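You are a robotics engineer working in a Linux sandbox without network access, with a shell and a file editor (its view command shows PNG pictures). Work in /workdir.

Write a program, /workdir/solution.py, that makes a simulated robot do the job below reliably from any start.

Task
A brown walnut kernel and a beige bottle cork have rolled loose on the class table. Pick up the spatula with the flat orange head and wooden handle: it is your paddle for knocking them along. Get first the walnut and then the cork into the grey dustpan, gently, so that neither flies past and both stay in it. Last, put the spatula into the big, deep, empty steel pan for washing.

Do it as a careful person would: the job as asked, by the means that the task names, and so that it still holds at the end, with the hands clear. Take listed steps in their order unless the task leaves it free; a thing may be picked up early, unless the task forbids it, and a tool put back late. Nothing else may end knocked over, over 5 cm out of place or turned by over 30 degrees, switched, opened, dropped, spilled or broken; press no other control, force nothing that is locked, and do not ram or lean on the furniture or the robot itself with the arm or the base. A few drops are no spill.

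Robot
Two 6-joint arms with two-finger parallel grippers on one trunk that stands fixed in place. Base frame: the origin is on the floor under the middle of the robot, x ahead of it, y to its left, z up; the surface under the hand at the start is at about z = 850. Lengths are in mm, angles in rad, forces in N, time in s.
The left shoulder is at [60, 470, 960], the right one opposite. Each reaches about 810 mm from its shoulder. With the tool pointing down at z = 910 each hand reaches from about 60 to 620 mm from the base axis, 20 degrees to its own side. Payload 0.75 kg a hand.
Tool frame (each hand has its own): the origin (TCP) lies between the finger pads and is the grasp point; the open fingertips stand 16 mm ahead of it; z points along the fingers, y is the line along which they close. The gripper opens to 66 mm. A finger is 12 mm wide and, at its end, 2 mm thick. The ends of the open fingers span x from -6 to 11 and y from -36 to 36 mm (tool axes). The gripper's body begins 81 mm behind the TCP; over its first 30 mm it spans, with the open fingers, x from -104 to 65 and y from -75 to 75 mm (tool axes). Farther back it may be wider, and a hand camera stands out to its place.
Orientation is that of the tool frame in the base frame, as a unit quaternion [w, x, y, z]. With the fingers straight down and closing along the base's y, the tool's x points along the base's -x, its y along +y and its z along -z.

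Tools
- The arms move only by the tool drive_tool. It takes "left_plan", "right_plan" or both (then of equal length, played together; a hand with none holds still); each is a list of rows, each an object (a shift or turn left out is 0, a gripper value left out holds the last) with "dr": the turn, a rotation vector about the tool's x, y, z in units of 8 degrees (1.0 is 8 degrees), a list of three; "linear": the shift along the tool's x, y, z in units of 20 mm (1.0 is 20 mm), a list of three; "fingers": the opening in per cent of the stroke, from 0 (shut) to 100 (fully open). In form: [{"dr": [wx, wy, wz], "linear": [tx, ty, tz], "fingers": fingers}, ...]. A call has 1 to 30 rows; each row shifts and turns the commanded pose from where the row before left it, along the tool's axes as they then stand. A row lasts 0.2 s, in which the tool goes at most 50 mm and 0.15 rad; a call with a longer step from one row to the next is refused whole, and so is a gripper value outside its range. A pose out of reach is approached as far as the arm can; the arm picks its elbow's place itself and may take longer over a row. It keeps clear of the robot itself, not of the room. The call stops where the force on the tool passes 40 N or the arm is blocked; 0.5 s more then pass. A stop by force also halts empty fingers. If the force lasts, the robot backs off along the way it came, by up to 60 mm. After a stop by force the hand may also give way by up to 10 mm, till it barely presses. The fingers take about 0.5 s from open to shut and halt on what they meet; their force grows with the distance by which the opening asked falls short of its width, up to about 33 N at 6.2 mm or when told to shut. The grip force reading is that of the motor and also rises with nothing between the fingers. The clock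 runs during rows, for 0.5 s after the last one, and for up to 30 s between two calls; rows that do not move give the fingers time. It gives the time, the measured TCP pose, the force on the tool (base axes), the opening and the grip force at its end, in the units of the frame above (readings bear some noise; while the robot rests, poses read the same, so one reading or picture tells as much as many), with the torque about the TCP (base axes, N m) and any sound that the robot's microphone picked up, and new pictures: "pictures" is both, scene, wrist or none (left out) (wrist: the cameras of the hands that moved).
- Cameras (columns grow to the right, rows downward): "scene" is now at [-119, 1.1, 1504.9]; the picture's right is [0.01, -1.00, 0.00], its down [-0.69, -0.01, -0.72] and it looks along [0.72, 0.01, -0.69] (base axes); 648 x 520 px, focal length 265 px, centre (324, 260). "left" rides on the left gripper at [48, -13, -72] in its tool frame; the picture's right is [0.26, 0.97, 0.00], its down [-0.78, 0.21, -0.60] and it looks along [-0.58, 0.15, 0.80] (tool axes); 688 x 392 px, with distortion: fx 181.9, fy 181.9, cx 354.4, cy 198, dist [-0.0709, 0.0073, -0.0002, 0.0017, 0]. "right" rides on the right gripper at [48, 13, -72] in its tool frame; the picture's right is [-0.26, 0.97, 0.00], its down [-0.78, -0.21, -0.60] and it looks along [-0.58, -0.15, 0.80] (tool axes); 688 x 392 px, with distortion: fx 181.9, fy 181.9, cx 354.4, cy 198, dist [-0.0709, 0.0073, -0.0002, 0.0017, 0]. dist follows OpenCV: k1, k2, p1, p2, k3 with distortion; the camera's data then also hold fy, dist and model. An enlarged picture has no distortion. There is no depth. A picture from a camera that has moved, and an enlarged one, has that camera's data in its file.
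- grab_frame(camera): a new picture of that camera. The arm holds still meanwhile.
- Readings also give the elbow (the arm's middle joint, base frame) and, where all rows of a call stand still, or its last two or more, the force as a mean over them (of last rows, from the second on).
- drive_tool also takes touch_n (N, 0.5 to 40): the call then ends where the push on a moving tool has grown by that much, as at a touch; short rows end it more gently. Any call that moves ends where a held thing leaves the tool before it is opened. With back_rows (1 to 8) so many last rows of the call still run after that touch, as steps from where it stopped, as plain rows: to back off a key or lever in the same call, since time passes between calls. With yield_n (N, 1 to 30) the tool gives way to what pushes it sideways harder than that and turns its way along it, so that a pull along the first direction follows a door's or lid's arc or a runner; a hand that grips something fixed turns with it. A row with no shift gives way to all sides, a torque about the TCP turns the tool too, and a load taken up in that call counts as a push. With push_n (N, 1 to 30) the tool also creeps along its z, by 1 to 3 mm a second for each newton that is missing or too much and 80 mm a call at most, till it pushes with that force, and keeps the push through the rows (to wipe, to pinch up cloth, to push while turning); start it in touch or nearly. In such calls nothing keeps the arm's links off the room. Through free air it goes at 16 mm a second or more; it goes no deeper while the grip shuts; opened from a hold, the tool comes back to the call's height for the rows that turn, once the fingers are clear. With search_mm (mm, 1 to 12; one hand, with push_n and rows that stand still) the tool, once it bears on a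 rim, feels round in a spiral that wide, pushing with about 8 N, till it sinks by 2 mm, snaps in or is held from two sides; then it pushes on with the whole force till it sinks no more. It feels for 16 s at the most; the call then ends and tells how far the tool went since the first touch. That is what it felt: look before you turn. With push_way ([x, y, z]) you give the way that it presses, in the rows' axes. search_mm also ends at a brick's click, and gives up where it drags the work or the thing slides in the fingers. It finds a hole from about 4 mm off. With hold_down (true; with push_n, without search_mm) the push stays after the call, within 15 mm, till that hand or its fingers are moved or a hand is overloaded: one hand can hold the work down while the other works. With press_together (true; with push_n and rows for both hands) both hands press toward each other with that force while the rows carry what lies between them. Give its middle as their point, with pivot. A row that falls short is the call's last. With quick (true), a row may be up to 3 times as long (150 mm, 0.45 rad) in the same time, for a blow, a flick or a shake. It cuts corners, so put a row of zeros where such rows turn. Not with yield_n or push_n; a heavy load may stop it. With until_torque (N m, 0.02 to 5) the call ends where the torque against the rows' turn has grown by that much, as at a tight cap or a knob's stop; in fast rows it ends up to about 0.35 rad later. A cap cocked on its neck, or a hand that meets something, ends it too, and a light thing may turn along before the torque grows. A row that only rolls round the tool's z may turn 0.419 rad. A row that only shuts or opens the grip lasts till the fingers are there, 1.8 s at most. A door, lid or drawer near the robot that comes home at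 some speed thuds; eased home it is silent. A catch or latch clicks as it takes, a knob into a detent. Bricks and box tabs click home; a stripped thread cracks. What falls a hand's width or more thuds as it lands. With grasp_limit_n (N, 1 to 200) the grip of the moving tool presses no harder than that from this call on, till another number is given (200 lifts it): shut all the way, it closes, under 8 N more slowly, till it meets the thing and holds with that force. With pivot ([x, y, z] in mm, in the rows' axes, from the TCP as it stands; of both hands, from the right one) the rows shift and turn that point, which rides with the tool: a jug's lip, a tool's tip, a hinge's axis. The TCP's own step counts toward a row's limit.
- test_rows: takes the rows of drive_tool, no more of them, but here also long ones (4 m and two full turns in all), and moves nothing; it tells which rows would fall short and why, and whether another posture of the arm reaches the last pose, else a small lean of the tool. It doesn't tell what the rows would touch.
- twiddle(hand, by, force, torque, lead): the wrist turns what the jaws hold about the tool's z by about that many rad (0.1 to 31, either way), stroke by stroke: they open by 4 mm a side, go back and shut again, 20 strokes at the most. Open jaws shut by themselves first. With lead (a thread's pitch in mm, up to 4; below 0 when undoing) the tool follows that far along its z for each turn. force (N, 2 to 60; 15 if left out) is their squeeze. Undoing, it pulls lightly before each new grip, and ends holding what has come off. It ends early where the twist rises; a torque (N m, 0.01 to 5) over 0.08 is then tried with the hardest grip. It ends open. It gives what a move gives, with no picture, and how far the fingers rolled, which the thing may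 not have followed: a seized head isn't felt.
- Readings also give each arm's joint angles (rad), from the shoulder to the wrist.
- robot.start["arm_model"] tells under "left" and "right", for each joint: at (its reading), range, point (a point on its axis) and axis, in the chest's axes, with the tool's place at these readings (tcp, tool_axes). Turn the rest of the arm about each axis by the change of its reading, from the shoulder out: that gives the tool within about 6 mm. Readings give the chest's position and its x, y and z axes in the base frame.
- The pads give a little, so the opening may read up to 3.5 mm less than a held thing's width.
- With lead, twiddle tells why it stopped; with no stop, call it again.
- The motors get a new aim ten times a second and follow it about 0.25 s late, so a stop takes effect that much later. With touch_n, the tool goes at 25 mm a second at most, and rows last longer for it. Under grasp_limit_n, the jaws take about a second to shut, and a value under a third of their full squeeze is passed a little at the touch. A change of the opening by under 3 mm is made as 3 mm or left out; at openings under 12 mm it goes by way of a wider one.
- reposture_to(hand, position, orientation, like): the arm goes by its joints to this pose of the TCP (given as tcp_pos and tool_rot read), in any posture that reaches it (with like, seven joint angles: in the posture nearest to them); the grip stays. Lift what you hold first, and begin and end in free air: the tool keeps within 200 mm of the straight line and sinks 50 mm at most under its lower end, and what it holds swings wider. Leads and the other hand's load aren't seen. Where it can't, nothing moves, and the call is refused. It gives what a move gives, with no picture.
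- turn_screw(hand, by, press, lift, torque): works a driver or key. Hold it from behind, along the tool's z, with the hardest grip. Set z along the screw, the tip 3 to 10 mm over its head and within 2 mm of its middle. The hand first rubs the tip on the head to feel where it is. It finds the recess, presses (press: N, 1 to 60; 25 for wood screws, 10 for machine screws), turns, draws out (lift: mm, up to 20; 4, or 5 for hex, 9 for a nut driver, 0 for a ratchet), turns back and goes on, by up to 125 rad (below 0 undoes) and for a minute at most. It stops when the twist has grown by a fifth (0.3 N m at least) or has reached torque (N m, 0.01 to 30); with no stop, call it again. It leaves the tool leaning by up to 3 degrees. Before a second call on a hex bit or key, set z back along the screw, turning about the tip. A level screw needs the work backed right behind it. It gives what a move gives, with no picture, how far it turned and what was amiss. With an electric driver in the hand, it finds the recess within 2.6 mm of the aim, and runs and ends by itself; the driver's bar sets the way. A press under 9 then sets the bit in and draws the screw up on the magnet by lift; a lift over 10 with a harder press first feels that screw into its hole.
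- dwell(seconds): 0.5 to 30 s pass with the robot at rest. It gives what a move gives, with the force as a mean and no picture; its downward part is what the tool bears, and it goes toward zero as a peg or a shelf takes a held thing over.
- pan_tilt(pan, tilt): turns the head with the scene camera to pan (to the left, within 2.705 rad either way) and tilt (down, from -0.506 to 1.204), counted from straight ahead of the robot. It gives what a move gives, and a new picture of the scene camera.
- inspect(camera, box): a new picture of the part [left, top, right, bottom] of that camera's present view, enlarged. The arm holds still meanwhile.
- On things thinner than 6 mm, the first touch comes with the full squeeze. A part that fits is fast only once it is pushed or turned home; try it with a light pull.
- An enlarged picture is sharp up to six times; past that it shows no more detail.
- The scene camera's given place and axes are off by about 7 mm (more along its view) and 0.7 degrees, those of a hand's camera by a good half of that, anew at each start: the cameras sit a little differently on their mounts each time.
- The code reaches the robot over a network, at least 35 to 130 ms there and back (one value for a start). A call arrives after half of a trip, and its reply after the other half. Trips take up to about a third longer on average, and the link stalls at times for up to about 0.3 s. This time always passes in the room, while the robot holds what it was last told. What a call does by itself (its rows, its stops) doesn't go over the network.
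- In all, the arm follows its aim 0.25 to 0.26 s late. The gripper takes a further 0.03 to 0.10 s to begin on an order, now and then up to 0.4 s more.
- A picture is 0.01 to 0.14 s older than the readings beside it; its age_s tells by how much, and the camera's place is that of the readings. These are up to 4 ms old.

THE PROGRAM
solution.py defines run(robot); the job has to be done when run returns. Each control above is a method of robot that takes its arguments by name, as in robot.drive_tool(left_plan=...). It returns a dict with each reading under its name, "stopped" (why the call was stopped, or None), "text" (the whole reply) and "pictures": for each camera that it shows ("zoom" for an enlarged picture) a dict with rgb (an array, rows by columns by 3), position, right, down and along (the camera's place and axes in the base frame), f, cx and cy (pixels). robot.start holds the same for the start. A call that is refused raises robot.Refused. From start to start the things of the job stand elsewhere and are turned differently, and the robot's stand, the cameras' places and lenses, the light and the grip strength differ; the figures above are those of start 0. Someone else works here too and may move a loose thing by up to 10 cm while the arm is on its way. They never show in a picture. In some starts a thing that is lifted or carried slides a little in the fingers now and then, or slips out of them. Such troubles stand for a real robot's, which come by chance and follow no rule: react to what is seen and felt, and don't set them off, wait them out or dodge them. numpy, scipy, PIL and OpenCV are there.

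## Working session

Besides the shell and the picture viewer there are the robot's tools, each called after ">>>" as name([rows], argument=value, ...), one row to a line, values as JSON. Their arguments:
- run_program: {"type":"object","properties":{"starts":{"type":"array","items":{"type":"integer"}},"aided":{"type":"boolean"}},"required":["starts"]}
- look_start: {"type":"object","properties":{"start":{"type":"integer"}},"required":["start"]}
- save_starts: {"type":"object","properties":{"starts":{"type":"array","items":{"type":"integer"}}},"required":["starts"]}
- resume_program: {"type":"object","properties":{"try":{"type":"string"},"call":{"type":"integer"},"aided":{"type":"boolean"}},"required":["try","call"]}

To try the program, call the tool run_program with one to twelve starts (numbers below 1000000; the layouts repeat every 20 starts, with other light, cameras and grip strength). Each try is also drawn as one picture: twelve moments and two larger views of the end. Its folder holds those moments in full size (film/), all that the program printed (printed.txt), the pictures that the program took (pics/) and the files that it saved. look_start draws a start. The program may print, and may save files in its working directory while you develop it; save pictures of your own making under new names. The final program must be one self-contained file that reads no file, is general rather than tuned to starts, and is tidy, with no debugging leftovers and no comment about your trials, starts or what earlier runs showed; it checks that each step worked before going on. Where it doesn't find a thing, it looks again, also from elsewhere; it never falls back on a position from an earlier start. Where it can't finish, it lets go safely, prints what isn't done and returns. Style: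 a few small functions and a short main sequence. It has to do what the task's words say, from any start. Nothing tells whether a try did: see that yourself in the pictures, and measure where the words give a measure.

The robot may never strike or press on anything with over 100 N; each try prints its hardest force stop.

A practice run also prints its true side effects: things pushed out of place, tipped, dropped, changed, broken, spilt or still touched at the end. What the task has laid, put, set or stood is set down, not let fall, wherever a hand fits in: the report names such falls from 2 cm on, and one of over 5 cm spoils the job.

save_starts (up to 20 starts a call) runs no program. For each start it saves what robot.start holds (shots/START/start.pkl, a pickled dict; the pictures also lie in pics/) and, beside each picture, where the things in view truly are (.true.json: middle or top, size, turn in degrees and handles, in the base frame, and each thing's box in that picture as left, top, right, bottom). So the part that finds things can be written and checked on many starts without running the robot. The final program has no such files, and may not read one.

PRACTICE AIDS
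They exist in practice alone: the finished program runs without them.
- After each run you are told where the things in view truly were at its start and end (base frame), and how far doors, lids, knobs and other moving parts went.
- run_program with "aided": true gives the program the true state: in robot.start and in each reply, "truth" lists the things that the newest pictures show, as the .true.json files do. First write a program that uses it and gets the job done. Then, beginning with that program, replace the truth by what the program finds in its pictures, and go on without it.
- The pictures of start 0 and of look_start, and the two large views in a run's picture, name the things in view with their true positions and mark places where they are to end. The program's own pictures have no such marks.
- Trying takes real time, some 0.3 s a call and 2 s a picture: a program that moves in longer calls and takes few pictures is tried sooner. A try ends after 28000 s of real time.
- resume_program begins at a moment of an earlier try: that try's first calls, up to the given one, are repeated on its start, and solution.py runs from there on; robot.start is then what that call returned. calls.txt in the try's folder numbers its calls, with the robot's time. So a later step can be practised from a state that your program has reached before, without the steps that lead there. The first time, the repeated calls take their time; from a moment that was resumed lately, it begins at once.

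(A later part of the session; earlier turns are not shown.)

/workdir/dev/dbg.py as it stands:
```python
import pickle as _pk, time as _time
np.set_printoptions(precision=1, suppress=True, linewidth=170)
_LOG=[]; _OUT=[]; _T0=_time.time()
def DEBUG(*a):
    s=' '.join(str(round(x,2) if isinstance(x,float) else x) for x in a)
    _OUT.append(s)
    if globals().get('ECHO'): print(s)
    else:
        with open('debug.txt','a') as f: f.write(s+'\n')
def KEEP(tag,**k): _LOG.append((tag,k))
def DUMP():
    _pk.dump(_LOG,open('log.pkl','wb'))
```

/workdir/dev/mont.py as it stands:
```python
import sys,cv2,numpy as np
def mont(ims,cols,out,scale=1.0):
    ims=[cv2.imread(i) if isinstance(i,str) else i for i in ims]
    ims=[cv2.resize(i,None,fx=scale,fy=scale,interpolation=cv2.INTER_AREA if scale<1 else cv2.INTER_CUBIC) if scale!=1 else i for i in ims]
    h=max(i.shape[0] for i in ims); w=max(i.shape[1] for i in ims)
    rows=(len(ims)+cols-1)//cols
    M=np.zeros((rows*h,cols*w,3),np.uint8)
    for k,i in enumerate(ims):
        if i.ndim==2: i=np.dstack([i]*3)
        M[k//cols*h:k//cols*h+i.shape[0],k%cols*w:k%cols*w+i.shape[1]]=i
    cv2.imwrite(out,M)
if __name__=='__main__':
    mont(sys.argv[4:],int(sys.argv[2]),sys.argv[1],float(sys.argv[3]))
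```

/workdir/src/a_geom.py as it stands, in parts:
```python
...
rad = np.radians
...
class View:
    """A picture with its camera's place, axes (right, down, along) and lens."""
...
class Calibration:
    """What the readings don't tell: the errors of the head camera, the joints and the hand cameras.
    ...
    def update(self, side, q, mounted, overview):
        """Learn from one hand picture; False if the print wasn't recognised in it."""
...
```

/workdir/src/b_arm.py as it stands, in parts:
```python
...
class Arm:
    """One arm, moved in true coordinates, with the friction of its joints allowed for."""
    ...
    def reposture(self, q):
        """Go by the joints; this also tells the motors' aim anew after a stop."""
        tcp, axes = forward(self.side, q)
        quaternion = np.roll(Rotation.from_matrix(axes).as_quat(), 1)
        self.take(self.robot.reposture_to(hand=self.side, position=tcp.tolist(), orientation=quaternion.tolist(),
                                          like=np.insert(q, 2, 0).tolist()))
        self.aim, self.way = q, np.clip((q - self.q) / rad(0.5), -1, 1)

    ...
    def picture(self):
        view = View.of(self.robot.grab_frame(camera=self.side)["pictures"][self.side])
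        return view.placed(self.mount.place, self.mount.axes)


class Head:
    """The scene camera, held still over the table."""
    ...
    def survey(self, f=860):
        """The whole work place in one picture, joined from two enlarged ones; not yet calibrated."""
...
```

View /workdir/v/a.png

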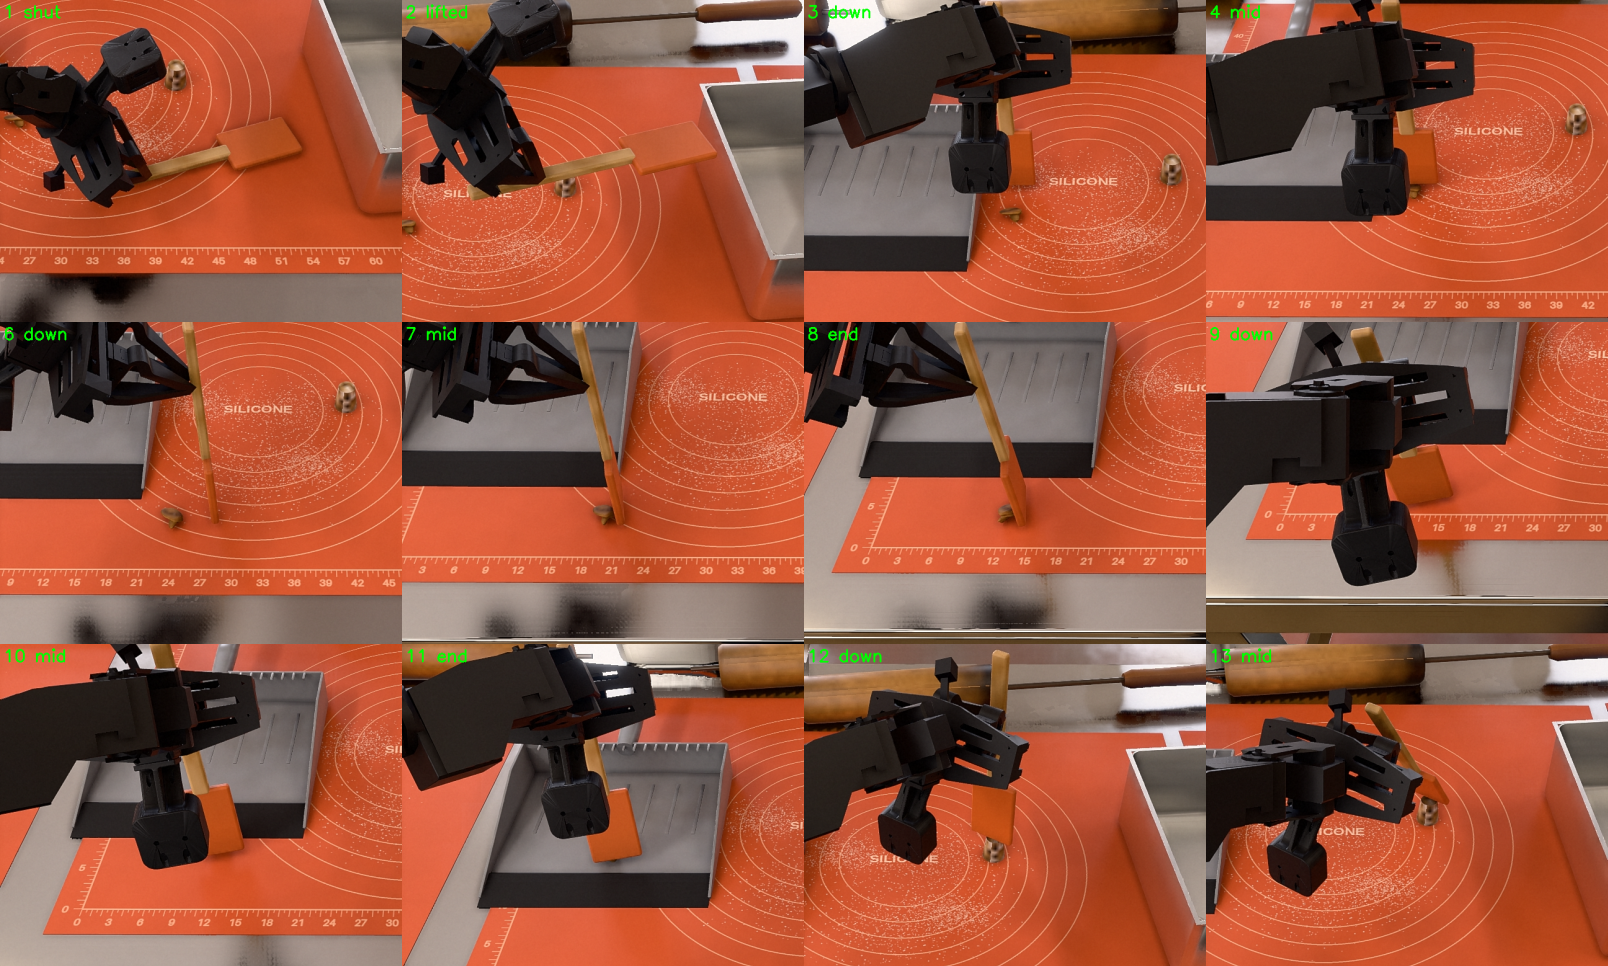

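View /workdir/v/b.png

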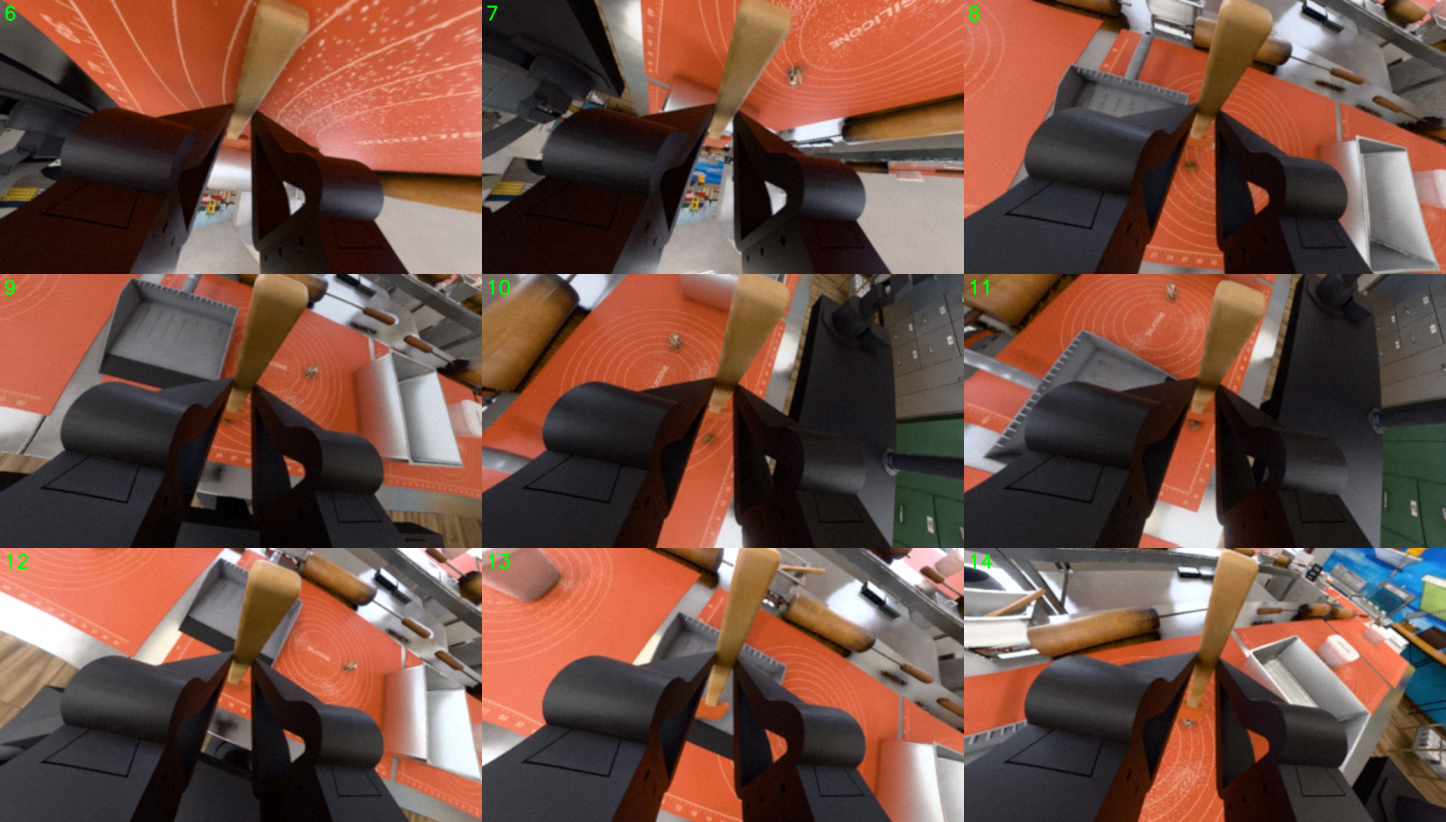

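```bash
cd /workdir; cat > dev/e5.py <<'E'
def run(robot):
    try: run2(robot)
    finally: DUMP()
def run2(robot):
    t0=_time.time()
    cal=Calibration(); L,R=Arm(robot,'left',cal),Arm(robot,'right',cal)
    for a in (L,R): a.reposture(rad([0,-25,87,0,115,0]))
    head=Head(robot,cal); ov=head.survey(); KEEP('survey',v=vars(ov),wide=vars(head.wide))
    for a,q in ((L,[40,5,75,0,100,40]),(R,[45,5,75,0,100,45])):
        a.reposture(rad(q)); v=a.picture(); KEEP('hand',v=vars(v),q=a.q,side=a.side); cal.update(a.side,a.q,v,ov)
    KEEP('cal',x=cal.x)
    DEBUG('real',t0,_time.time())
E
cat src/a_geom.py dev/dbg.py src/b_arm.py dev/e5.py > solution.py
```

```text
(no output)
```

>>> run_program(starts=[20,21,22,23,24,25,26,27,28,29,30,31], aided=true)

```text
start 20: the program ran to its end; ended at 10 s after 9 calls; force stops 0; side effects: none; picture: runs/006_start20/film.png
truly, at the start (base frame, mm): dough spatula middle [432.0, -61.0, 856.0], turned -69.0 degrees; walnut kernel middle [494.0, 129.0, 855.0], turned 57.0 degrees; dustpan middle [587.0, 290.0, 883.0], turned 180.0 degrees; bottle cork middle [557.0, -48.0, 865.0], turned 115.0 degrees; deep steel pan middle [503.0, -309.0, 901.0], turned 5.0 degrees; baking mat middle [550.0, 53.0, 851.0], its own corners [[300.0, 398.0, 851.0], [300.0, -292.0, 851.0], [799.0, -292.0, 851.0], [800.0, 398.0, 851.0]], 100% lying open
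truly, at the end (base frame, mm): dough spatula middle [432.0, -61.0, 856.0], turned -69.0 degrees; walnut kernel middle [494.0, 129.0, 855.0], turned 57.0 degrees; dustpan middle [587.0, 290.0, 883.0], turned 180.0 degrees; bottle cork middle [557.0, -48.0, 865.0], turned 115.0 degrees; deep steel pan middle [503.0, -309.0, 901.0], turned 5.0 degrees; baking mat middle [550.0, 53.0, 851.0], its own corners [[300.0, 398.0, 851.0], [300.0, -292.0, 851.0], [799.0, -292.0, 851.0], [800.0, 398.0, 851.0]], 100% lying open

start 21: the program ran to its end; ended at 11 s after 9 calls; force stops 0; side effects: none; picture: runs/006_start21/film.png
truly, at the start (base frame, mm): dough spatula middle [341.0, -27.0, 856.0], turned -175.0 degrees; walnut kernel middle [359.0, 110.0, 855.0], turned -174.0 degrees; dustpan middle [537.0, 290.0, 883.0], turned 180.0 degrees; bottle cork middle [450.0, 80.0, 865.0], turned -180.0 degrees; deep steel pan middle [500.0, -250.0, 901.0], turned -90.0 degrees; baking mat middle [500.0, 53.0, 851.0], its own corners [[250.0, 398.0, 851.0], [250.0, -292.0, 851.0], [750.0, -292.0, 851.0], [750.0, 398.0, 851.0]], 100% lying open
truly, at the end (base frame, mm): dough spatula middle [341.0, -27.0, 856.0], turned -175.0 degrees; walnut kernel middle [359.0, 110.0, 855.0], turned -174.0 degrees; dustpan middle [537.0, 290.0, 883.0], turned 180.0 degrees; bottle cork middle [450.0, 80.0, 865.0], turned -180.0 degrees; deep steel pan middle [500.0, -250.0, 901.0], turned -90.0 degrees; baking mat middle [500.0, 53.0, 851.0], its own corners [[250.0, 398.0, 851.0], [250.0, -292.0, 851.0], [750.0, -292.0, 851.0], [750.0, 398.0, 851.0]], 100% lying open

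start 22: the program ran to its end; ended at 9 s after 9 calls; force stops 0; side effects: none; picture: runs/006_start22/film.png
truly, at the start (base frame, mm): dough spatula middle [298.0, -167.0, 856.0], turned 93.0 degrees; walnut kernel middle [412.0, 136.0, 855.0], turned -169.0 degrees; dustpan middle [538.0, 290.0, 883.0], turned 180.0 degrees; bottle cork middle [482.0, 121.0, 865.0], turned -91.0 degrees; deep steel pan middle [565.0, -310.0, 901.0], turned -79.0 degrees; baking mat middle [500.0, 53.0, 851.0], its own corners [[250.0, 398.0, 851.0], [250.0, -292.0, 851.0], [749.0, -290.0, 851.0], [750.0, 398.0, 851.0]], 100% lying open
truly, at the end (base frame, mm): dough spatula middle [298.0, -167.0, 856.0], turned 93.0 degrees; walnut kernel middle [412.0, 136.0, 855.0], turned -169.0 degrees; dustpan middle [538.0, 290.0, 883.0], turned 180.0 degrees; bottle cork middle [482.0, 121.0, 865.0], turned -91.0 degrees; deep steel pan middle [565.0, -310.0, 901.0], turned -79.0 degrees; baking mat middle [500.0, 53.0, 851.0], its own corners [[250.0, 398.0, 851.0], [250.0, -292.0, 851.0], [749.0, -290.0, 851.0], [750.0, 398.0, 851.0]], 100% lying open

start 23: the program ran to its end; ended at 9 s after 9 calls; force stops 0; side effects: none; picture: runs/006_start23/film.png
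truly, at the start (base frame, mm): dough spatula middle [302.0, -183.0, 856.0], turned -96.0 degrees; walnut kernel middle [339.0, 77.0, 856.0], turned 165.0 degrees; dustpan middle [588.0, 190.0, 883.0], turned 180.0 degrees; bottle cork middle [456.0, 5.0, 865.0], turned 75.0 degrees; deep steel pan middle [522.0, -263.0, 901.0], turned -157.0 degrees; baking mat middle [550.0, -47.0, 851.0], its own corners [[300.0, 298.0, 851.0], [300.0, -392.0, 851.0], [800.0, -392.0, 851.0], [800.0, 297.0, 851.0]], 100% lying open
truly, at the end (base frame, mm): dough spatula middle [302.0, -183.0, 856.0], turned -96.0 degrees; walnut kernel middle [339.0, 77.0, 856.0], turned 165.0 degrees; dustpan middle [588.0, 190.0, 883.0], turned 180.0 degrees; bottle cork middle [456.0, 5.0, 865.0], turned 75.0 degrees; deep steel pan middle [522.0, -263.0, 901.0], turned -157.0 degrees; baking mat middle [550.0, -47.0, 851.0], its own corners [[300.0, 298.0, 851.0], [300.0, -392.0, 851.0], [800.0, -392.0, 851.0], [800.0, 297.0, 851.0]], 100% lying open

start 24: the program ran to its end; ended at 10 s after 9 calls; force stops 0; side effects: none; picture: runs/006_start24/film.png
truly, at the start (base frame, mm): dough spatula middle [390.0, -20.0, 856.0], turned -19.0 degrees; walnut kernel middle [422.0, 98.0, 856.0], turned 61.0 degrees; dustpan middle [588.0, 340.0, 883.0], turned 180.0 degrees; bottle cork middle [474.0, 116.0, 865.0], turned -144.0 degrees; deep steel pan middle [598.0, -255.0, 901.0], turned 108.0 degrees; baking mat middle [550.0, 103.0, 851.0], its own corners [[300.0, 448.0, 851.0], [300.0, -242.0, 851.0], [800.0, -242.0, 851.0], [800.0, 447.0, 851.0]], 100% lying open
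truly, at the end (base frame, mm): dough spatula middle [390.0, -20.0, 856.0], turned -19.0 degrees; walnut kernel middle [422.0, 98.0, 856.0], turned 61.0 degrees; dustpan middle [588.0, 340.0, 883.0], turned 180.0 degrees; bottle cork middle [474.0, 116.0, 865.0], turned -144.0 degrees; deep steel pan middle [598.0, -255.0, 901.0], turned 108.0 degrees; baking mat middle [550.0, 103.0, 851.0], its own corners [[300.0, 448.0, 851.0], [300.0, -242.0, 851.0], [800.0, -242.0, 851.0], [800.0, 447.0, 851.0]], 100% lying open

start 25: the program ran to its end; ended at 9 s after 9 calls; force stops 0; side effects: none; picture: runs/006_start25/film.png
truly, at the start (base frame, mm): dough spatula middle [406.0, -47.0, 856.0], turned 0.0 degrees; walnut kernel middle [417.0, 34.0, 855.0], turned 156.0 degrees; dustpan middle [607.0, 274.0, 883.0], turned -1.0 degrees; bottle cork middle [529.0, 40.0, 865.0], turned 131.0 degrees; deep steel pan middle [648.0, -331.0, 901.0], turned -167.0 degrees; baking mat middle [600.0, 53.0, 851.0], its own corners [[350.0, 398.0, 851.0], [350.0, -292.0, 851.0], [850.0, -292.0, 851.0], [850.0, 398.0, 851.0]], 100% lying open
truly, at the end (base frame, mm): dough spatula middle [406.0, -47.0, 856.0], turned 0.0 degrees; walnut kernel middle [417.0, 34.0, 855.0], turned 156.0 degrees; dustpan middle [607.0, 274.0, 883.0], turned -1.0 degrees; bottle cork middle [529.0, 40.0, 865.0], turned 131.0 degrees; deep steel pan middle [648.0, -331.0, 901.0], turned -167.0 degrees; baking mat middle [600.0, 53.0, 851.0], its own corners [[350.0, 398.0, 851.0], [350.0, -292.0, 851.0], [850.0, -292.0, 851.0], [850.0, 398.0, 851.0]], 100% lying open

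start 26: the program ran to its end; ended at 10 s after 9 calls; force stops 0; side effects: none; picture: runs/006_start26/film.png
truly, at the start (base frame, mm): dough spatula middle [301.0, -16.0, 856.0], turned -112.0 degrees; walnut kernel middle [371.0, 174.0, 856.0], turned -38.0 degrees; dustpan middle [502.0, 367.0, 883.0], turned 176.0 degrees; bottle cork middle [531.0, 161.0, 865.0], turned -114.0 degrees; deep steel pan middle [592.0, -244.0, 901.0], turned -83.0 degrees; baking mat middle [500.0, 103.0, 851.0], its own corners [[250.0, 448.0, 851.0], [250.0, -242.0, 851.0], [750.0, -242.0, 851.0], [750.0, 448.0, 851.0]], 100% lying open
truly, at the end (base frame, mm): dough spatula middle [301.0, -16.0, 856.0], turned -112.0 degrees; walnut kernel middle [371.0, 174.0, 856.0], turned -38.0 degrees; dustpan middle [502.0, 367.0, 883.0], turned 176.0 degrees; bottle cork middle [531.0, 161.0, 865.0], turned -114.0 degrees; deep steel pan middle [592.0, -244.0, 901.0], turned -83.0 degrees; baking mat middle [500.0, 103.0, 851.0], its own corners [[250.0, 448.0, 851.0], [250.0, -242.0, 851.0], [750.0, -242.0, 851.0], [750.0, 448.0, 851.0]], 100% lying open

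start 27: the program ran to its end; ended at 9 s after 9 calls; force stops 0; side effects: none; picture: runs/006_start27/film.png
truly, at the start (base frame, mm): dough spatula middle [329.0, -95.0, 856.0], turned -53.0 degrees; walnut kernel middle [453.0, 108.0, 856.0], turned 132.0 degrees; dustpan middle [453.0, 289.0, 883.0], turned 172.0 degrees; bottle cork middle [606.0, 75.0, 865.0], turned 85.0 degrees; deep steel pan middle [588.0, -302.0, 901.0], turned 124.0 degrees; baking mat middle [550.0, 53.0, 851.0], its own corners [[300.0, 398.0, 851.0], [300.0, -292.0, 851.0], [800.0, -292.0, 851.0], [800.0, 398.0, 851.0]], 100% lying open
truly, at the end (base frame, mm): dough spatula middle [329.0, -95.0, 856.0], turned -53.0 degrees; walnut kernel middle [453.0, 108.0, 856.0], turned 132.0 degrees; dustpan middle [453.0, 289.0, 883.0], turned 172.0 degrees; bottle cork middle [606.0, 75.0, 865.0], turned 85.0 degrees; deep steel pan middle [588.0, -302.0, 901.0], turned 124.0 degrees; baking mat middle [550.0, 53.0, 851.0], its own corners [[300.0, 398.0, 851.0], [300.0, -292.0, 851.0], [800.0, -292.0, 851.0], [800.0, 398.0, 851.0]], 100% lying open

start 28: the program ran to its end; ended at 10 s after 9 calls; force stops 0; side effects: none; picture: runs/006_start28/film.png
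truly, at the start (base frame, mm): dough spatula middle [484.0, -30.0, 856.0], turned 152.0 degrees; walnut kernel middle [567.0, 173.0, 856.0], turned -123.0 degrees; dustpan middle [533.0, 352.0, 883.0], turned -1.0 degrees; bottle cork middle [558.0, 80.0, 865.0], turned 28.0 degrees; deep steel pan middle [654.0, -313.0, 901.0], turned 177.0 degrees
truly, at the end (base frame, mm): dough spatula middle [484.0, -30.0, 856.0], turned 152.0 degrees; walnut kernel middle [567.0, 173.0, 856.0], turned -123.0 degrees; dustpan middle [533.0, 352.0, 883.0], turned -1.0 degrees; bottle cork middle [558.0, 80.0, 865.0], turned 28.0 degrees; deep steel pan middle [654.0, -313.0, 901.0], turned 177.0 degrees; baking mat middle [650.0, 103.0, 851.0], its own corners [[400.0, 448.0, 851.0], [400.0, -242.0, 851.0], [900.0, -242.0, 851.0], [900.0, 448.0, 851.0]], 100% lying open

start 29: the program ran to its end; ended at 10 s after 9 calls; force stops 0; side effects: none; picture: runs/006_start29/film.png
truly, at the start (base frame, mm): dough spatula middle [342.0, -80.0, 856.0], turned -85.0 degrees; walnut kernel middle [338.0, 161.0, 855.0], turned -19.0 degrees; dustpan middle [547.0, 357.0, 883.0], turned -179.0 degrees; bottle cork middle [330.0, 75.0, 865.0], turned 96.0 degrees; deep steel pan middle [523.0, -310.0, 901.0], turned -97.0 degrees; baking mat middle [500.0, 103.0, 851.0], its own corners [[250.0, 448.0, 851.0], [250.0, -242.0, 851.0], [750.0, -242.0, 851.0], [750.0, 448.0, 851.0]], 100% lying open
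truly, at the end (base frame, mm): dough spatula middle [342.0, -80.0, 856.0], turned -85.0 degrees; walnut kernel middle [338.0, 161.0, 855.0], turned -19.0 degrees; dustpan middle [547.0, 357.0, 883.0], turned -179.0 degrees; bottle cork middle [330.0, 75.0, 865.0], turned 96.0 degrees; deep steel pan middle [523.0, -310.0, 901.0], turned -97.0 degrees; baking mat middle [500.0, 103.0, 851.0], its own corners [[250.0, 448.0, 851.0], [250.0, -242.0, 851.0], [750.0, -242.0, 851.0], [750.0, 448.0, 851.0]], 100% lying open

start 30: the program ran to its end; ended at 10 s after 9 calls; force stops 0; side effects: none; picture: runs/006_start30/film.png
truly, at the start (base frame, mm): dough spatula middle [326.0, -155.0, 856.0], turned -82.0 degrees; walnut kernel middle [305.0, 69.0, 856.0], turned -149.0 degrees; dustpan middle [582.0, 193.0, 883.0], turned -173.0 degrees; bottle cork middle [559.0, -27.0, 865.0], turned 60.0 degrees; deep steel pan middle [596.0, -445.0, 901.0], turned -70.0 degrees; baking mat middle [550.0, -47.0, 851.0], its own corners [[300.0, 298.0, 851.0], [300.0, -392.0, 851.0], [800.0, -392.0, 851.0], [800.0, 298.0, 851.0]], 100% lying open
truly, at the end (base frame, mm): dough spatula middle [326.0, -155.0, 856.0], turned -82.0 degrees; walnut kernel middle [305.0, 69.0, 856.0], turned -149.0 degrees; dustpan middle [582.0, 193.0, 883.0], turned -173.0 degrees; bottle cork middle [559.0, -27.0, 865.0], turned 60.0 degrees; deep steel pan middle [596.0, -445.0, 901.0], turned -70.0 degrees; baking mat middle [550.0, -47.0, 851.0], its own corners [[300.0, 298.0, 851.0], [300.0, -392.0, 851.0], [800.0, -392.0, 851.0], [800.0, 298.0, 851.0]], 100% lying open

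start 31: the program ran to its end; ended at 10 s after 9 calls; force stops 0; side effects: none; picture: runs/006_start31/film.png
truly, at the start (base frame, mm): dough spatula middle [394.0, -113.0, 856.0], turned 3.0 degrees; walnut kernel middle [319.0, -33.0, 855.0], turned -95.0 degrees; dustpan middle [588.0, 190.0, 883.0], turned 180.0 degrees; bottle cork middle [456.0, 19.0, 865.0], turned -80.0 degrees; deep steel pan middle [547.0, -458.0, 901.0], turned -136.0 degrees; baking mat middle [550.0, -47.0, 851.0], its own corners [[300.0, 298.0, 851.0], [300.0, -392.0, 851.0], [800.0, -392.0, 851.0], [800.0, 297.0, 851.0]], 100% lying open
truly, at the end (base frame, mm): dough spatula middle [394.0, -113.0, 856.0], turned 3.0 degrees; walnut kernel middle [319.0, -33.0, 855.0], turned -95.0 degrees; dustpan middle [588.0, 190.0, 883.0], turned 180.0 degrees; bottle cork middle [456.0, 19.0, 865.0], turned -80.0 degrees; deep steel pan middle [547.0, -458.0, 901.0], turned -136.0 degrees; baking mat middle [550.0, -47.0, 851.0], its own corners [[300.0, 298.0, 851.0], [300.0, -392.0, 851.0], [800.0, -392.0, 851.0], [800.0, 297.0, 851.0]], 100% lying open
```

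```bash
cd /workdir; for d in runs/006_*; do cat $d/debug.txt | paste - - -; done
```

```text
sight left 141 151 1.1	sight right 149 167 5.6	real 1798316881.11 1798316911.85
sight left 153 177 7.0	sight right 125 145 5.5	real 1798316955.35 1798316984.88
sight left 145 151 4.8	sight right 160 177 2.6	real 1798317037.9 1798317068.76
sight left 131 143 4.6	sight right 127 140 4.5	real 1798316881.18 1798316910.7
sight left 162 178 6.6	sight right 143 158 2.3	real 1798316881.04 1798316911.81
sight left 155 159 2.7	sight right 162 176 5.2	real 1798316957.05 1798316984.77
sight left 218 225 4.9	sight right 148 164 2.3	real 1798317039.55 1798317070.79
sight left 160 168 1.6	sight right 157 176 9.2	real 1798317040.81 1798317070.6
sight left 133 153 4.8	sight right 76 84 2.1	real 1798316875.41 1798316906.11
sight left 182 200 2.3	sight right 182 217 4.3	real 1798316955.47 1798316983.81
sight left 157 161 4.7	sight right 166 192 3.3	real 1798316956.17 1798316984.79
sight left 131 144 4.4	sight right 191 212 10.5	real 1798317043.92 1798317075.81
```

>>> run_program(starts=[32,33,34,35,36,37,38,39], aided=true)

```text
start 32: the program ran to its end; ended at 10 s after 9 calls; force stops 0; side effects: none; picture: runs/007_start32/film.png
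truly, at the start (base frame, mm): dough spatula middle [319.0, -65.0, 856.0], turned -79.0 degrees; walnut kernel middle [338.0, 184.0, 856.0], turned -31.0 degrees; dustpan middle [588.0, 290.0, 883.0], turned 180.0 degrees; bottle cork middle [618.0, 87.0, 865.0], turned -174.0 degrees; deep steel pan middle [627.0, -317.0, 901.0], turned -66.0 degrees; baking mat middle [550.0, 53.0, 851.0], its own corners [[300.0, 398.0, 851.0], [300.0, -292.0, 851.0], [800.0, -292.0, 851.0], [800.0, 398.0, 851.0]], 100% lying open
truly, at the end (base frame, mm): dough spatula middle [319.0, -65.0, 856.0], turned -79.0 degrees; walnut kernel middle [338.0, 184.0, 856.0], turned -31.0 degrees; dustpan middle [588.0, 290.0, 883.0], turned 180.0 degrees; bottle cork middle [618.0, 87.0, 865.0], turned -174.0 degrees; deep steel pan middle [627.0, -317.0, 901.0], turned -66.0 degrees; baking mat middle [550.0, 53.0, 851.0], its own corners [[300.0, 398.0, 851.0], [300.0, -292.0, 851.0], [800.0, -292.0, 851.0], [800.0, 398.0, 851.0]], 100% lying open

start 33: the program ran to its end; ended at 10 s after 9 calls; force stops 0; side effects: none; picture: runs/007_start33/film.png
truly, at the start (base frame, mm): dough spatula middle [300.0, -92.0, 856.0], turned 161.0 degrees; walnut kernel middle [352.0, 33.0, 855.0], turned -2.0 degrees; dustpan middle [492.0, 225.0, 883.0], turned 8.0 degrees; bottle cork middle [399.0, 22.0, 865.0], turned 64.0 degrees; deep steel pan middle [432.0, -359.0, 901.0], turned 147.0 degrees; baking mat middle [500.0, 3.0, 851.0], its own corners [[250.0, 348.0, 851.0], [250.0, -342.0, 851.0], [750.0, -342.0, 851.0], [750.0, 348.0, 851.0]], 100% lying open
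truly, at the end (base frame, mm): dough spatula middle [300.0, -92.0, 856.0], turned 161.0 degrees; walnut kernel middle [352.0, 33.0, 855.0], turned -2.0 degrees; dustpan middle [492.0, 225.0, 883.0], turned 8.0 degrees; bottle cork middle [399.0, 22.0, 865.0], turned 64.0 degrees; deep steel pan middle [432.0, -359.0, 901.0], turned 147.0 degrees; baking mat middle [500.0, 3.0, 851.0], its own corners [[250.0, 348.0, 851.0], [250.0, -342.0, 851.0], [750.0, -342.0, 851.0], [750.0, 348.0, 851.0]], 100% lying open

start 34: the program ran to its end; ended at 10 s after 9 calls; force stops 0; side effects: none; picture: runs/007_start34/film.png
truly, at the start (base frame, mm): dough spatula middle [401.0, -11.0, 856.0], turned 180.0 degrees; walnut kernel middle [513.0, 133.0, 856.0], turned 72.0 degrees; dustpan middle [587.0, 290.0, 883.0], turned 180.0 degrees; bottle cork middle [572.0, 26.0, 865.0], turned -91.0 degrees; deep steel pan middle [519.0, -313.0, 901.0], turned 178.0 degrees; baking mat middle [550.0, 53.0, 851.0], its own corners [[300.0, 398.0, 851.0], [300.0, -292.0, 851.0], [800.0, -292.0, 851.0], [800.0, 398.0, 851.0]], 100% lying open
truly, at the end (base frame, mm): dough spatula middle [401.0, -11.0, 856.0], turned 180.0 degrees; walnut kernel middle [513.0, 133.0, 856.0], turned 72.0 degrees; dustpan middle [587.0, 290.0, 883.0], turned 180.0 degrees; bottle cork middle [572.0, 26.0, 865.0], turned -91.0 degrees; deep steel pan middle [519.0, -313.0, 901.0], turned 178.0 degrees; baking mat middle [550.0, 53.0, 851.0], its own corners [[300.0, 398.0, 851.0], [300.0, -292.0, 851.0], [800.0, -292.0, 851.0], [800.0, 398.0, 851.0]], 100% lying open

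start 35: the program ran to its end; ended at 10 s after 9 calls; force stops 0; side effects: none; picture: runs/007_start35/film.png
truly, at the start (base frame, mm): dough spatula middle [483.0, -144.0, 856.0], turned -157.0 degrees; walnut kernel middle [447.0, 25.0, 855.0], turned 140.0 degrees; dustpan middle [574.0, 252.0, 883.0], turned 174.0 degrees; bottle cork middle [578.0, 17.0, 865.0], turned -60.0 degrees; deep steel pan middle [647.0, -416.0, 901.0], turned 83.0 degrees; baking mat middle [600.0, 3.0, 851.0], its own corners [[350.0, 348.0, 851.0], [350.0, -342.0, 851.0], [850.0, -342.0, 851.0], [850.0, 348.0, 851.0]], 100% lying open
truly, at the end (base frame, mm): dough spatula middle [483.0, -144.0, 856.0], turned -157.0 degrees; walnut kernel middle [447.0, 25.0, 855.0], turned 140.0 degrees; dustpan middle [574.0, 252.0, 883.0], turned 174.0 degrees; bottle cork middle [578.0, 17.0, 865.0], turned -60.0 degrees; deep steel pan middle [647.0, -416.0, 901.0], turned 83.0 degrees; baking mat middle [600.0, 3.0, 851.0], its own corners [[350.0, 348.0, 851.0], [350.0, -342.0, 851.0], [850.0, -342.0, 851.0], [850.0, 348.0, 851.0]], 100% lying open

start 36: the program ran to its end; ended at 10 s after 9 calls; force stops 0; side effects: none; picture: runs/007_start36/film.png
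truly, at the start (base frame, mm): dough spatula middle [314.0, -100.0, 856.0], turned -80.0 degrees; walnut kernel middle [311.0, 60.0, 855.0], turned -115.0 degrees; dustpan middle [533.0, 252.0, 883.0], turned 171.0 degrees; bottle cork middle [551.0, 38.0, 866.0], turned -39.0 degrees; deep steel pan middle [492.0, -340.0, 901.0], turned -92.0 degrees; baking mat middle [500.0, 3.0, 851.0], its own corners [[251.0, 346.0, 851.0], [250.0, -342.0, 851.0], [750.0, -342.0, 851.0], [750.0, 348.0, 851.0]], 100% lying open
truly, at the end (base frame, mm): dough spatula middle [314.0, -100.0, 856.0], turned -80.0 degrees; walnut kernel middle [311.0, 60.0, 855.0], turned -115.0 degrees; dustpan middle [533.0, 252.0, 883.0], turned 171.0 degrees; bottle cork middle [551.0, 38.0, 866.0], turned -39.0 degrees; deep steel pan middle [492.0, -340.0, 901.0], turned -92.0 degrees; baking mat middle [500.0, 3.0, 851.0], its own corners [[251.0, 346.0, 851.0], [250.0, -342.0, 851.0], [750.0, -342.0, 851.0], [750.0, 348.0, 851.0]], 100% lying open

start 37: the program ran to its end; ended at 10 s after 9 calls; force stops 0; side effects: none; picture: runs/007_start37/film.png
truly, at the start (base frame, mm): dough spatula middle [315.0, -104.0, 856.0], turned -96.0 degrees; walnut kernel middle [387.0, 34.0, 856.0], turned -154.0 degrees; dustpan middle [523.0, 239.0, 883.0], turned 170.0 degrees; bottle cork middle [522.0, 10.0, 865.0], turned 108.0 degrees; deep steel pan middle [541.0, -367.0, 901.0], turned -169.0 degrees; baking mat middle [550.0, 3.0, 851.0], its own corners [[300.0, 348.0, 851.0], [300.0, -342.0, 851.0], [800.0, -342.0, 851.0], [800.0, 348.0, 851.0]], 100% lying open
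truly, at the end (base frame, mm): dough spatula middle [315.0, -104.0, 856.0], turned -96.0 degrees; walnut kernel middle [387.0, 34.0, 856.0], turned -154.0 degrees; dustpan middle [523.0, 239.0, 883.0], turned 170.0 degrees; bottle cork middle [522.0, 10.0, 865.0], turned 108.0 degrees; deep steel pan middle [541.0, -367.0, 901.0], turned -169.0 degrees; baking mat middle [550.0, 3.0, 851.0], its own corners [[300.0, 348.0, 851.0], [300.0, -342.0, 851.0], [800.0, -342.0, 851.0], [800.0, 348.0, 851.0]], 100% lying open

start 38: the program ran to its end; ended at 10 s after 9 calls; force stops 0; side effects: none; picture: runs/007_start38/film.png
truly, at the start (base frame, mm): dough spatula middle [332.0, -56.0, 856.0], turned 3.0 degrees; walnut kernel middle [400.0, 21.0, 856.0], turned 56.0 degrees; dustpan middle [453.0, 236.0, 883.0], turned -179.0 degrees; bottle cork middle [309.0, 28.0, 865.0], turned 97.0 degrees; deep steel pan middle [590.0, -210.0, 901.0], turned -95.0 degrees; baking mat middle [500.0, 3.0, 851.0], its own corners [[251.0, 348.0, 851.0], [250.0, -341.0, 851.0], [750.0, -342.0, 851.0], [750.0, 348.0, 851.0]], 100% lying open
truly, at the end (base frame, mm): dough spatula middle [332.0, -56.0, 856.0], turned 3.0 degrees; walnut kernel middle [400.0, 21.0, 856.0], turned 56.0 degrees; dustpan middle [453.0, 236.0, 883.0], turned -179.0 degrees; bottle cork middle [309.0, 28.0, 865.0], turned 97.0 degrees; deep steel pan middle [590.0, -210.0, 901.0], turned -95.0 degrees; baking mat middle [500.0, 3.0, 851.0], its own corners [[251.0, 348.0, 851.0], [250.0, -341.0, 851.0], [750.0, -342.0, 851.0], [750.0, 348.0, 851.0]], 100% lying open

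start 39: the program ran to its end; ended at 10 s after 9 calls; force stops 0; side effects: none; picture: runs/007_start39/film.png
truly, at the start (base frame, mm): dough spatula middle [441.0, -127.0, 856.0], turned -175.0 degrees; walnut kernel middle [459.0, 10.0, 855.0], turned -174.0 degrees; dustpan middle [637.0, 190.0, 883.0], turned 180.0 degrees; bottle cork middle [550.0, -20.0, 865.0], turned -180.0 degrees; deep steel pan middle [600.0, -350.0, 901.0], turned -90.0 degrees; baking mat middle [600.0, -47.0, 851.0], its own corners [[350.0, 298.0, 851.0], [350.0, -392.0, 851.0], [850.0, -392.0, 851.0], [850.0, 298.0, 851.0]], 100% lying open
truly, at the end (base frame, mm): dough spatula middle [441.0, -127.0, 856.0], turned -175.0 degrees; walnut kernel middle [459.0, 10.0, 855.0], turned -174.0 degrees; dustpan middle [637.0, 190.0, 883.0], turned 180.0 degrees; bottle cork middle [550.0, -20.0, 865.0], turned -180.0 degrees; deep steel pan middle [600.0, -350.0, 901.0], turned -90.0 degrees; baking mat middle [600.0, -47.0, 851.0], its own corners [[350.0, 298.0, 851.0], [350.0, -392.0, 851.0], [850.0, -392.0, 851.0], [850.0, 298.0, 851.0]], 100% lying open
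```

```bash
cd /workdir; cat > dev/data.py <<'E'
import sys,glob,pickle,re,json
sys.path.insert(0,'/workdir'); sys.path.insert(0,'/workdir/dev')
exec(open('/workdir/src/a_geom.py').read()); exec(open('/workdir/dev/dbg.py').read()); ECHO=1
from mont import mont
import os
def truth(s):
    T={}
    for c in ('scene','left','right'):
        for t in json.load(open(f'/workdir/shots/{s%20}/pics/000_{c}.true.json'))['things']:
            T.setdefault(t['name'],t)
    return T
def mk(d): return View(d['rgb'],d['place'],d['axes'],d['f'],d['centre'],d['dist'])
def surveys(pat='00[67]_*'):
    for d in sorted(glob.glob('/workdir/runs/'+pat),key=lambda d:int(d.split('start')[1])):
        if not os.path.exists(d+'/log.pkl'): continue
        s=int(d.split('start')[1]); L=pickle.load(open(d+'/log.pkl','rb'))
        cal=Calibration(); cs=[k['x'] for t,k in L if t=='cal']
        if cs: cal.x=cs[0]
        yield s,cal.head(mk([k for t,k in L if t=='survey'][0]['v'])),truth(s)
E
python3 - <<'E'
exec(open('/workdir/dev/data.py').read())
S=list(surveys())
mont([v.rgb[::,100:1160,::-1].copy() for s,v,T in S if s in (25,27,28,31,33,35,38,39)],2,'/workdir/v/a.png',0.8)
E
```

```text
(no output)
```

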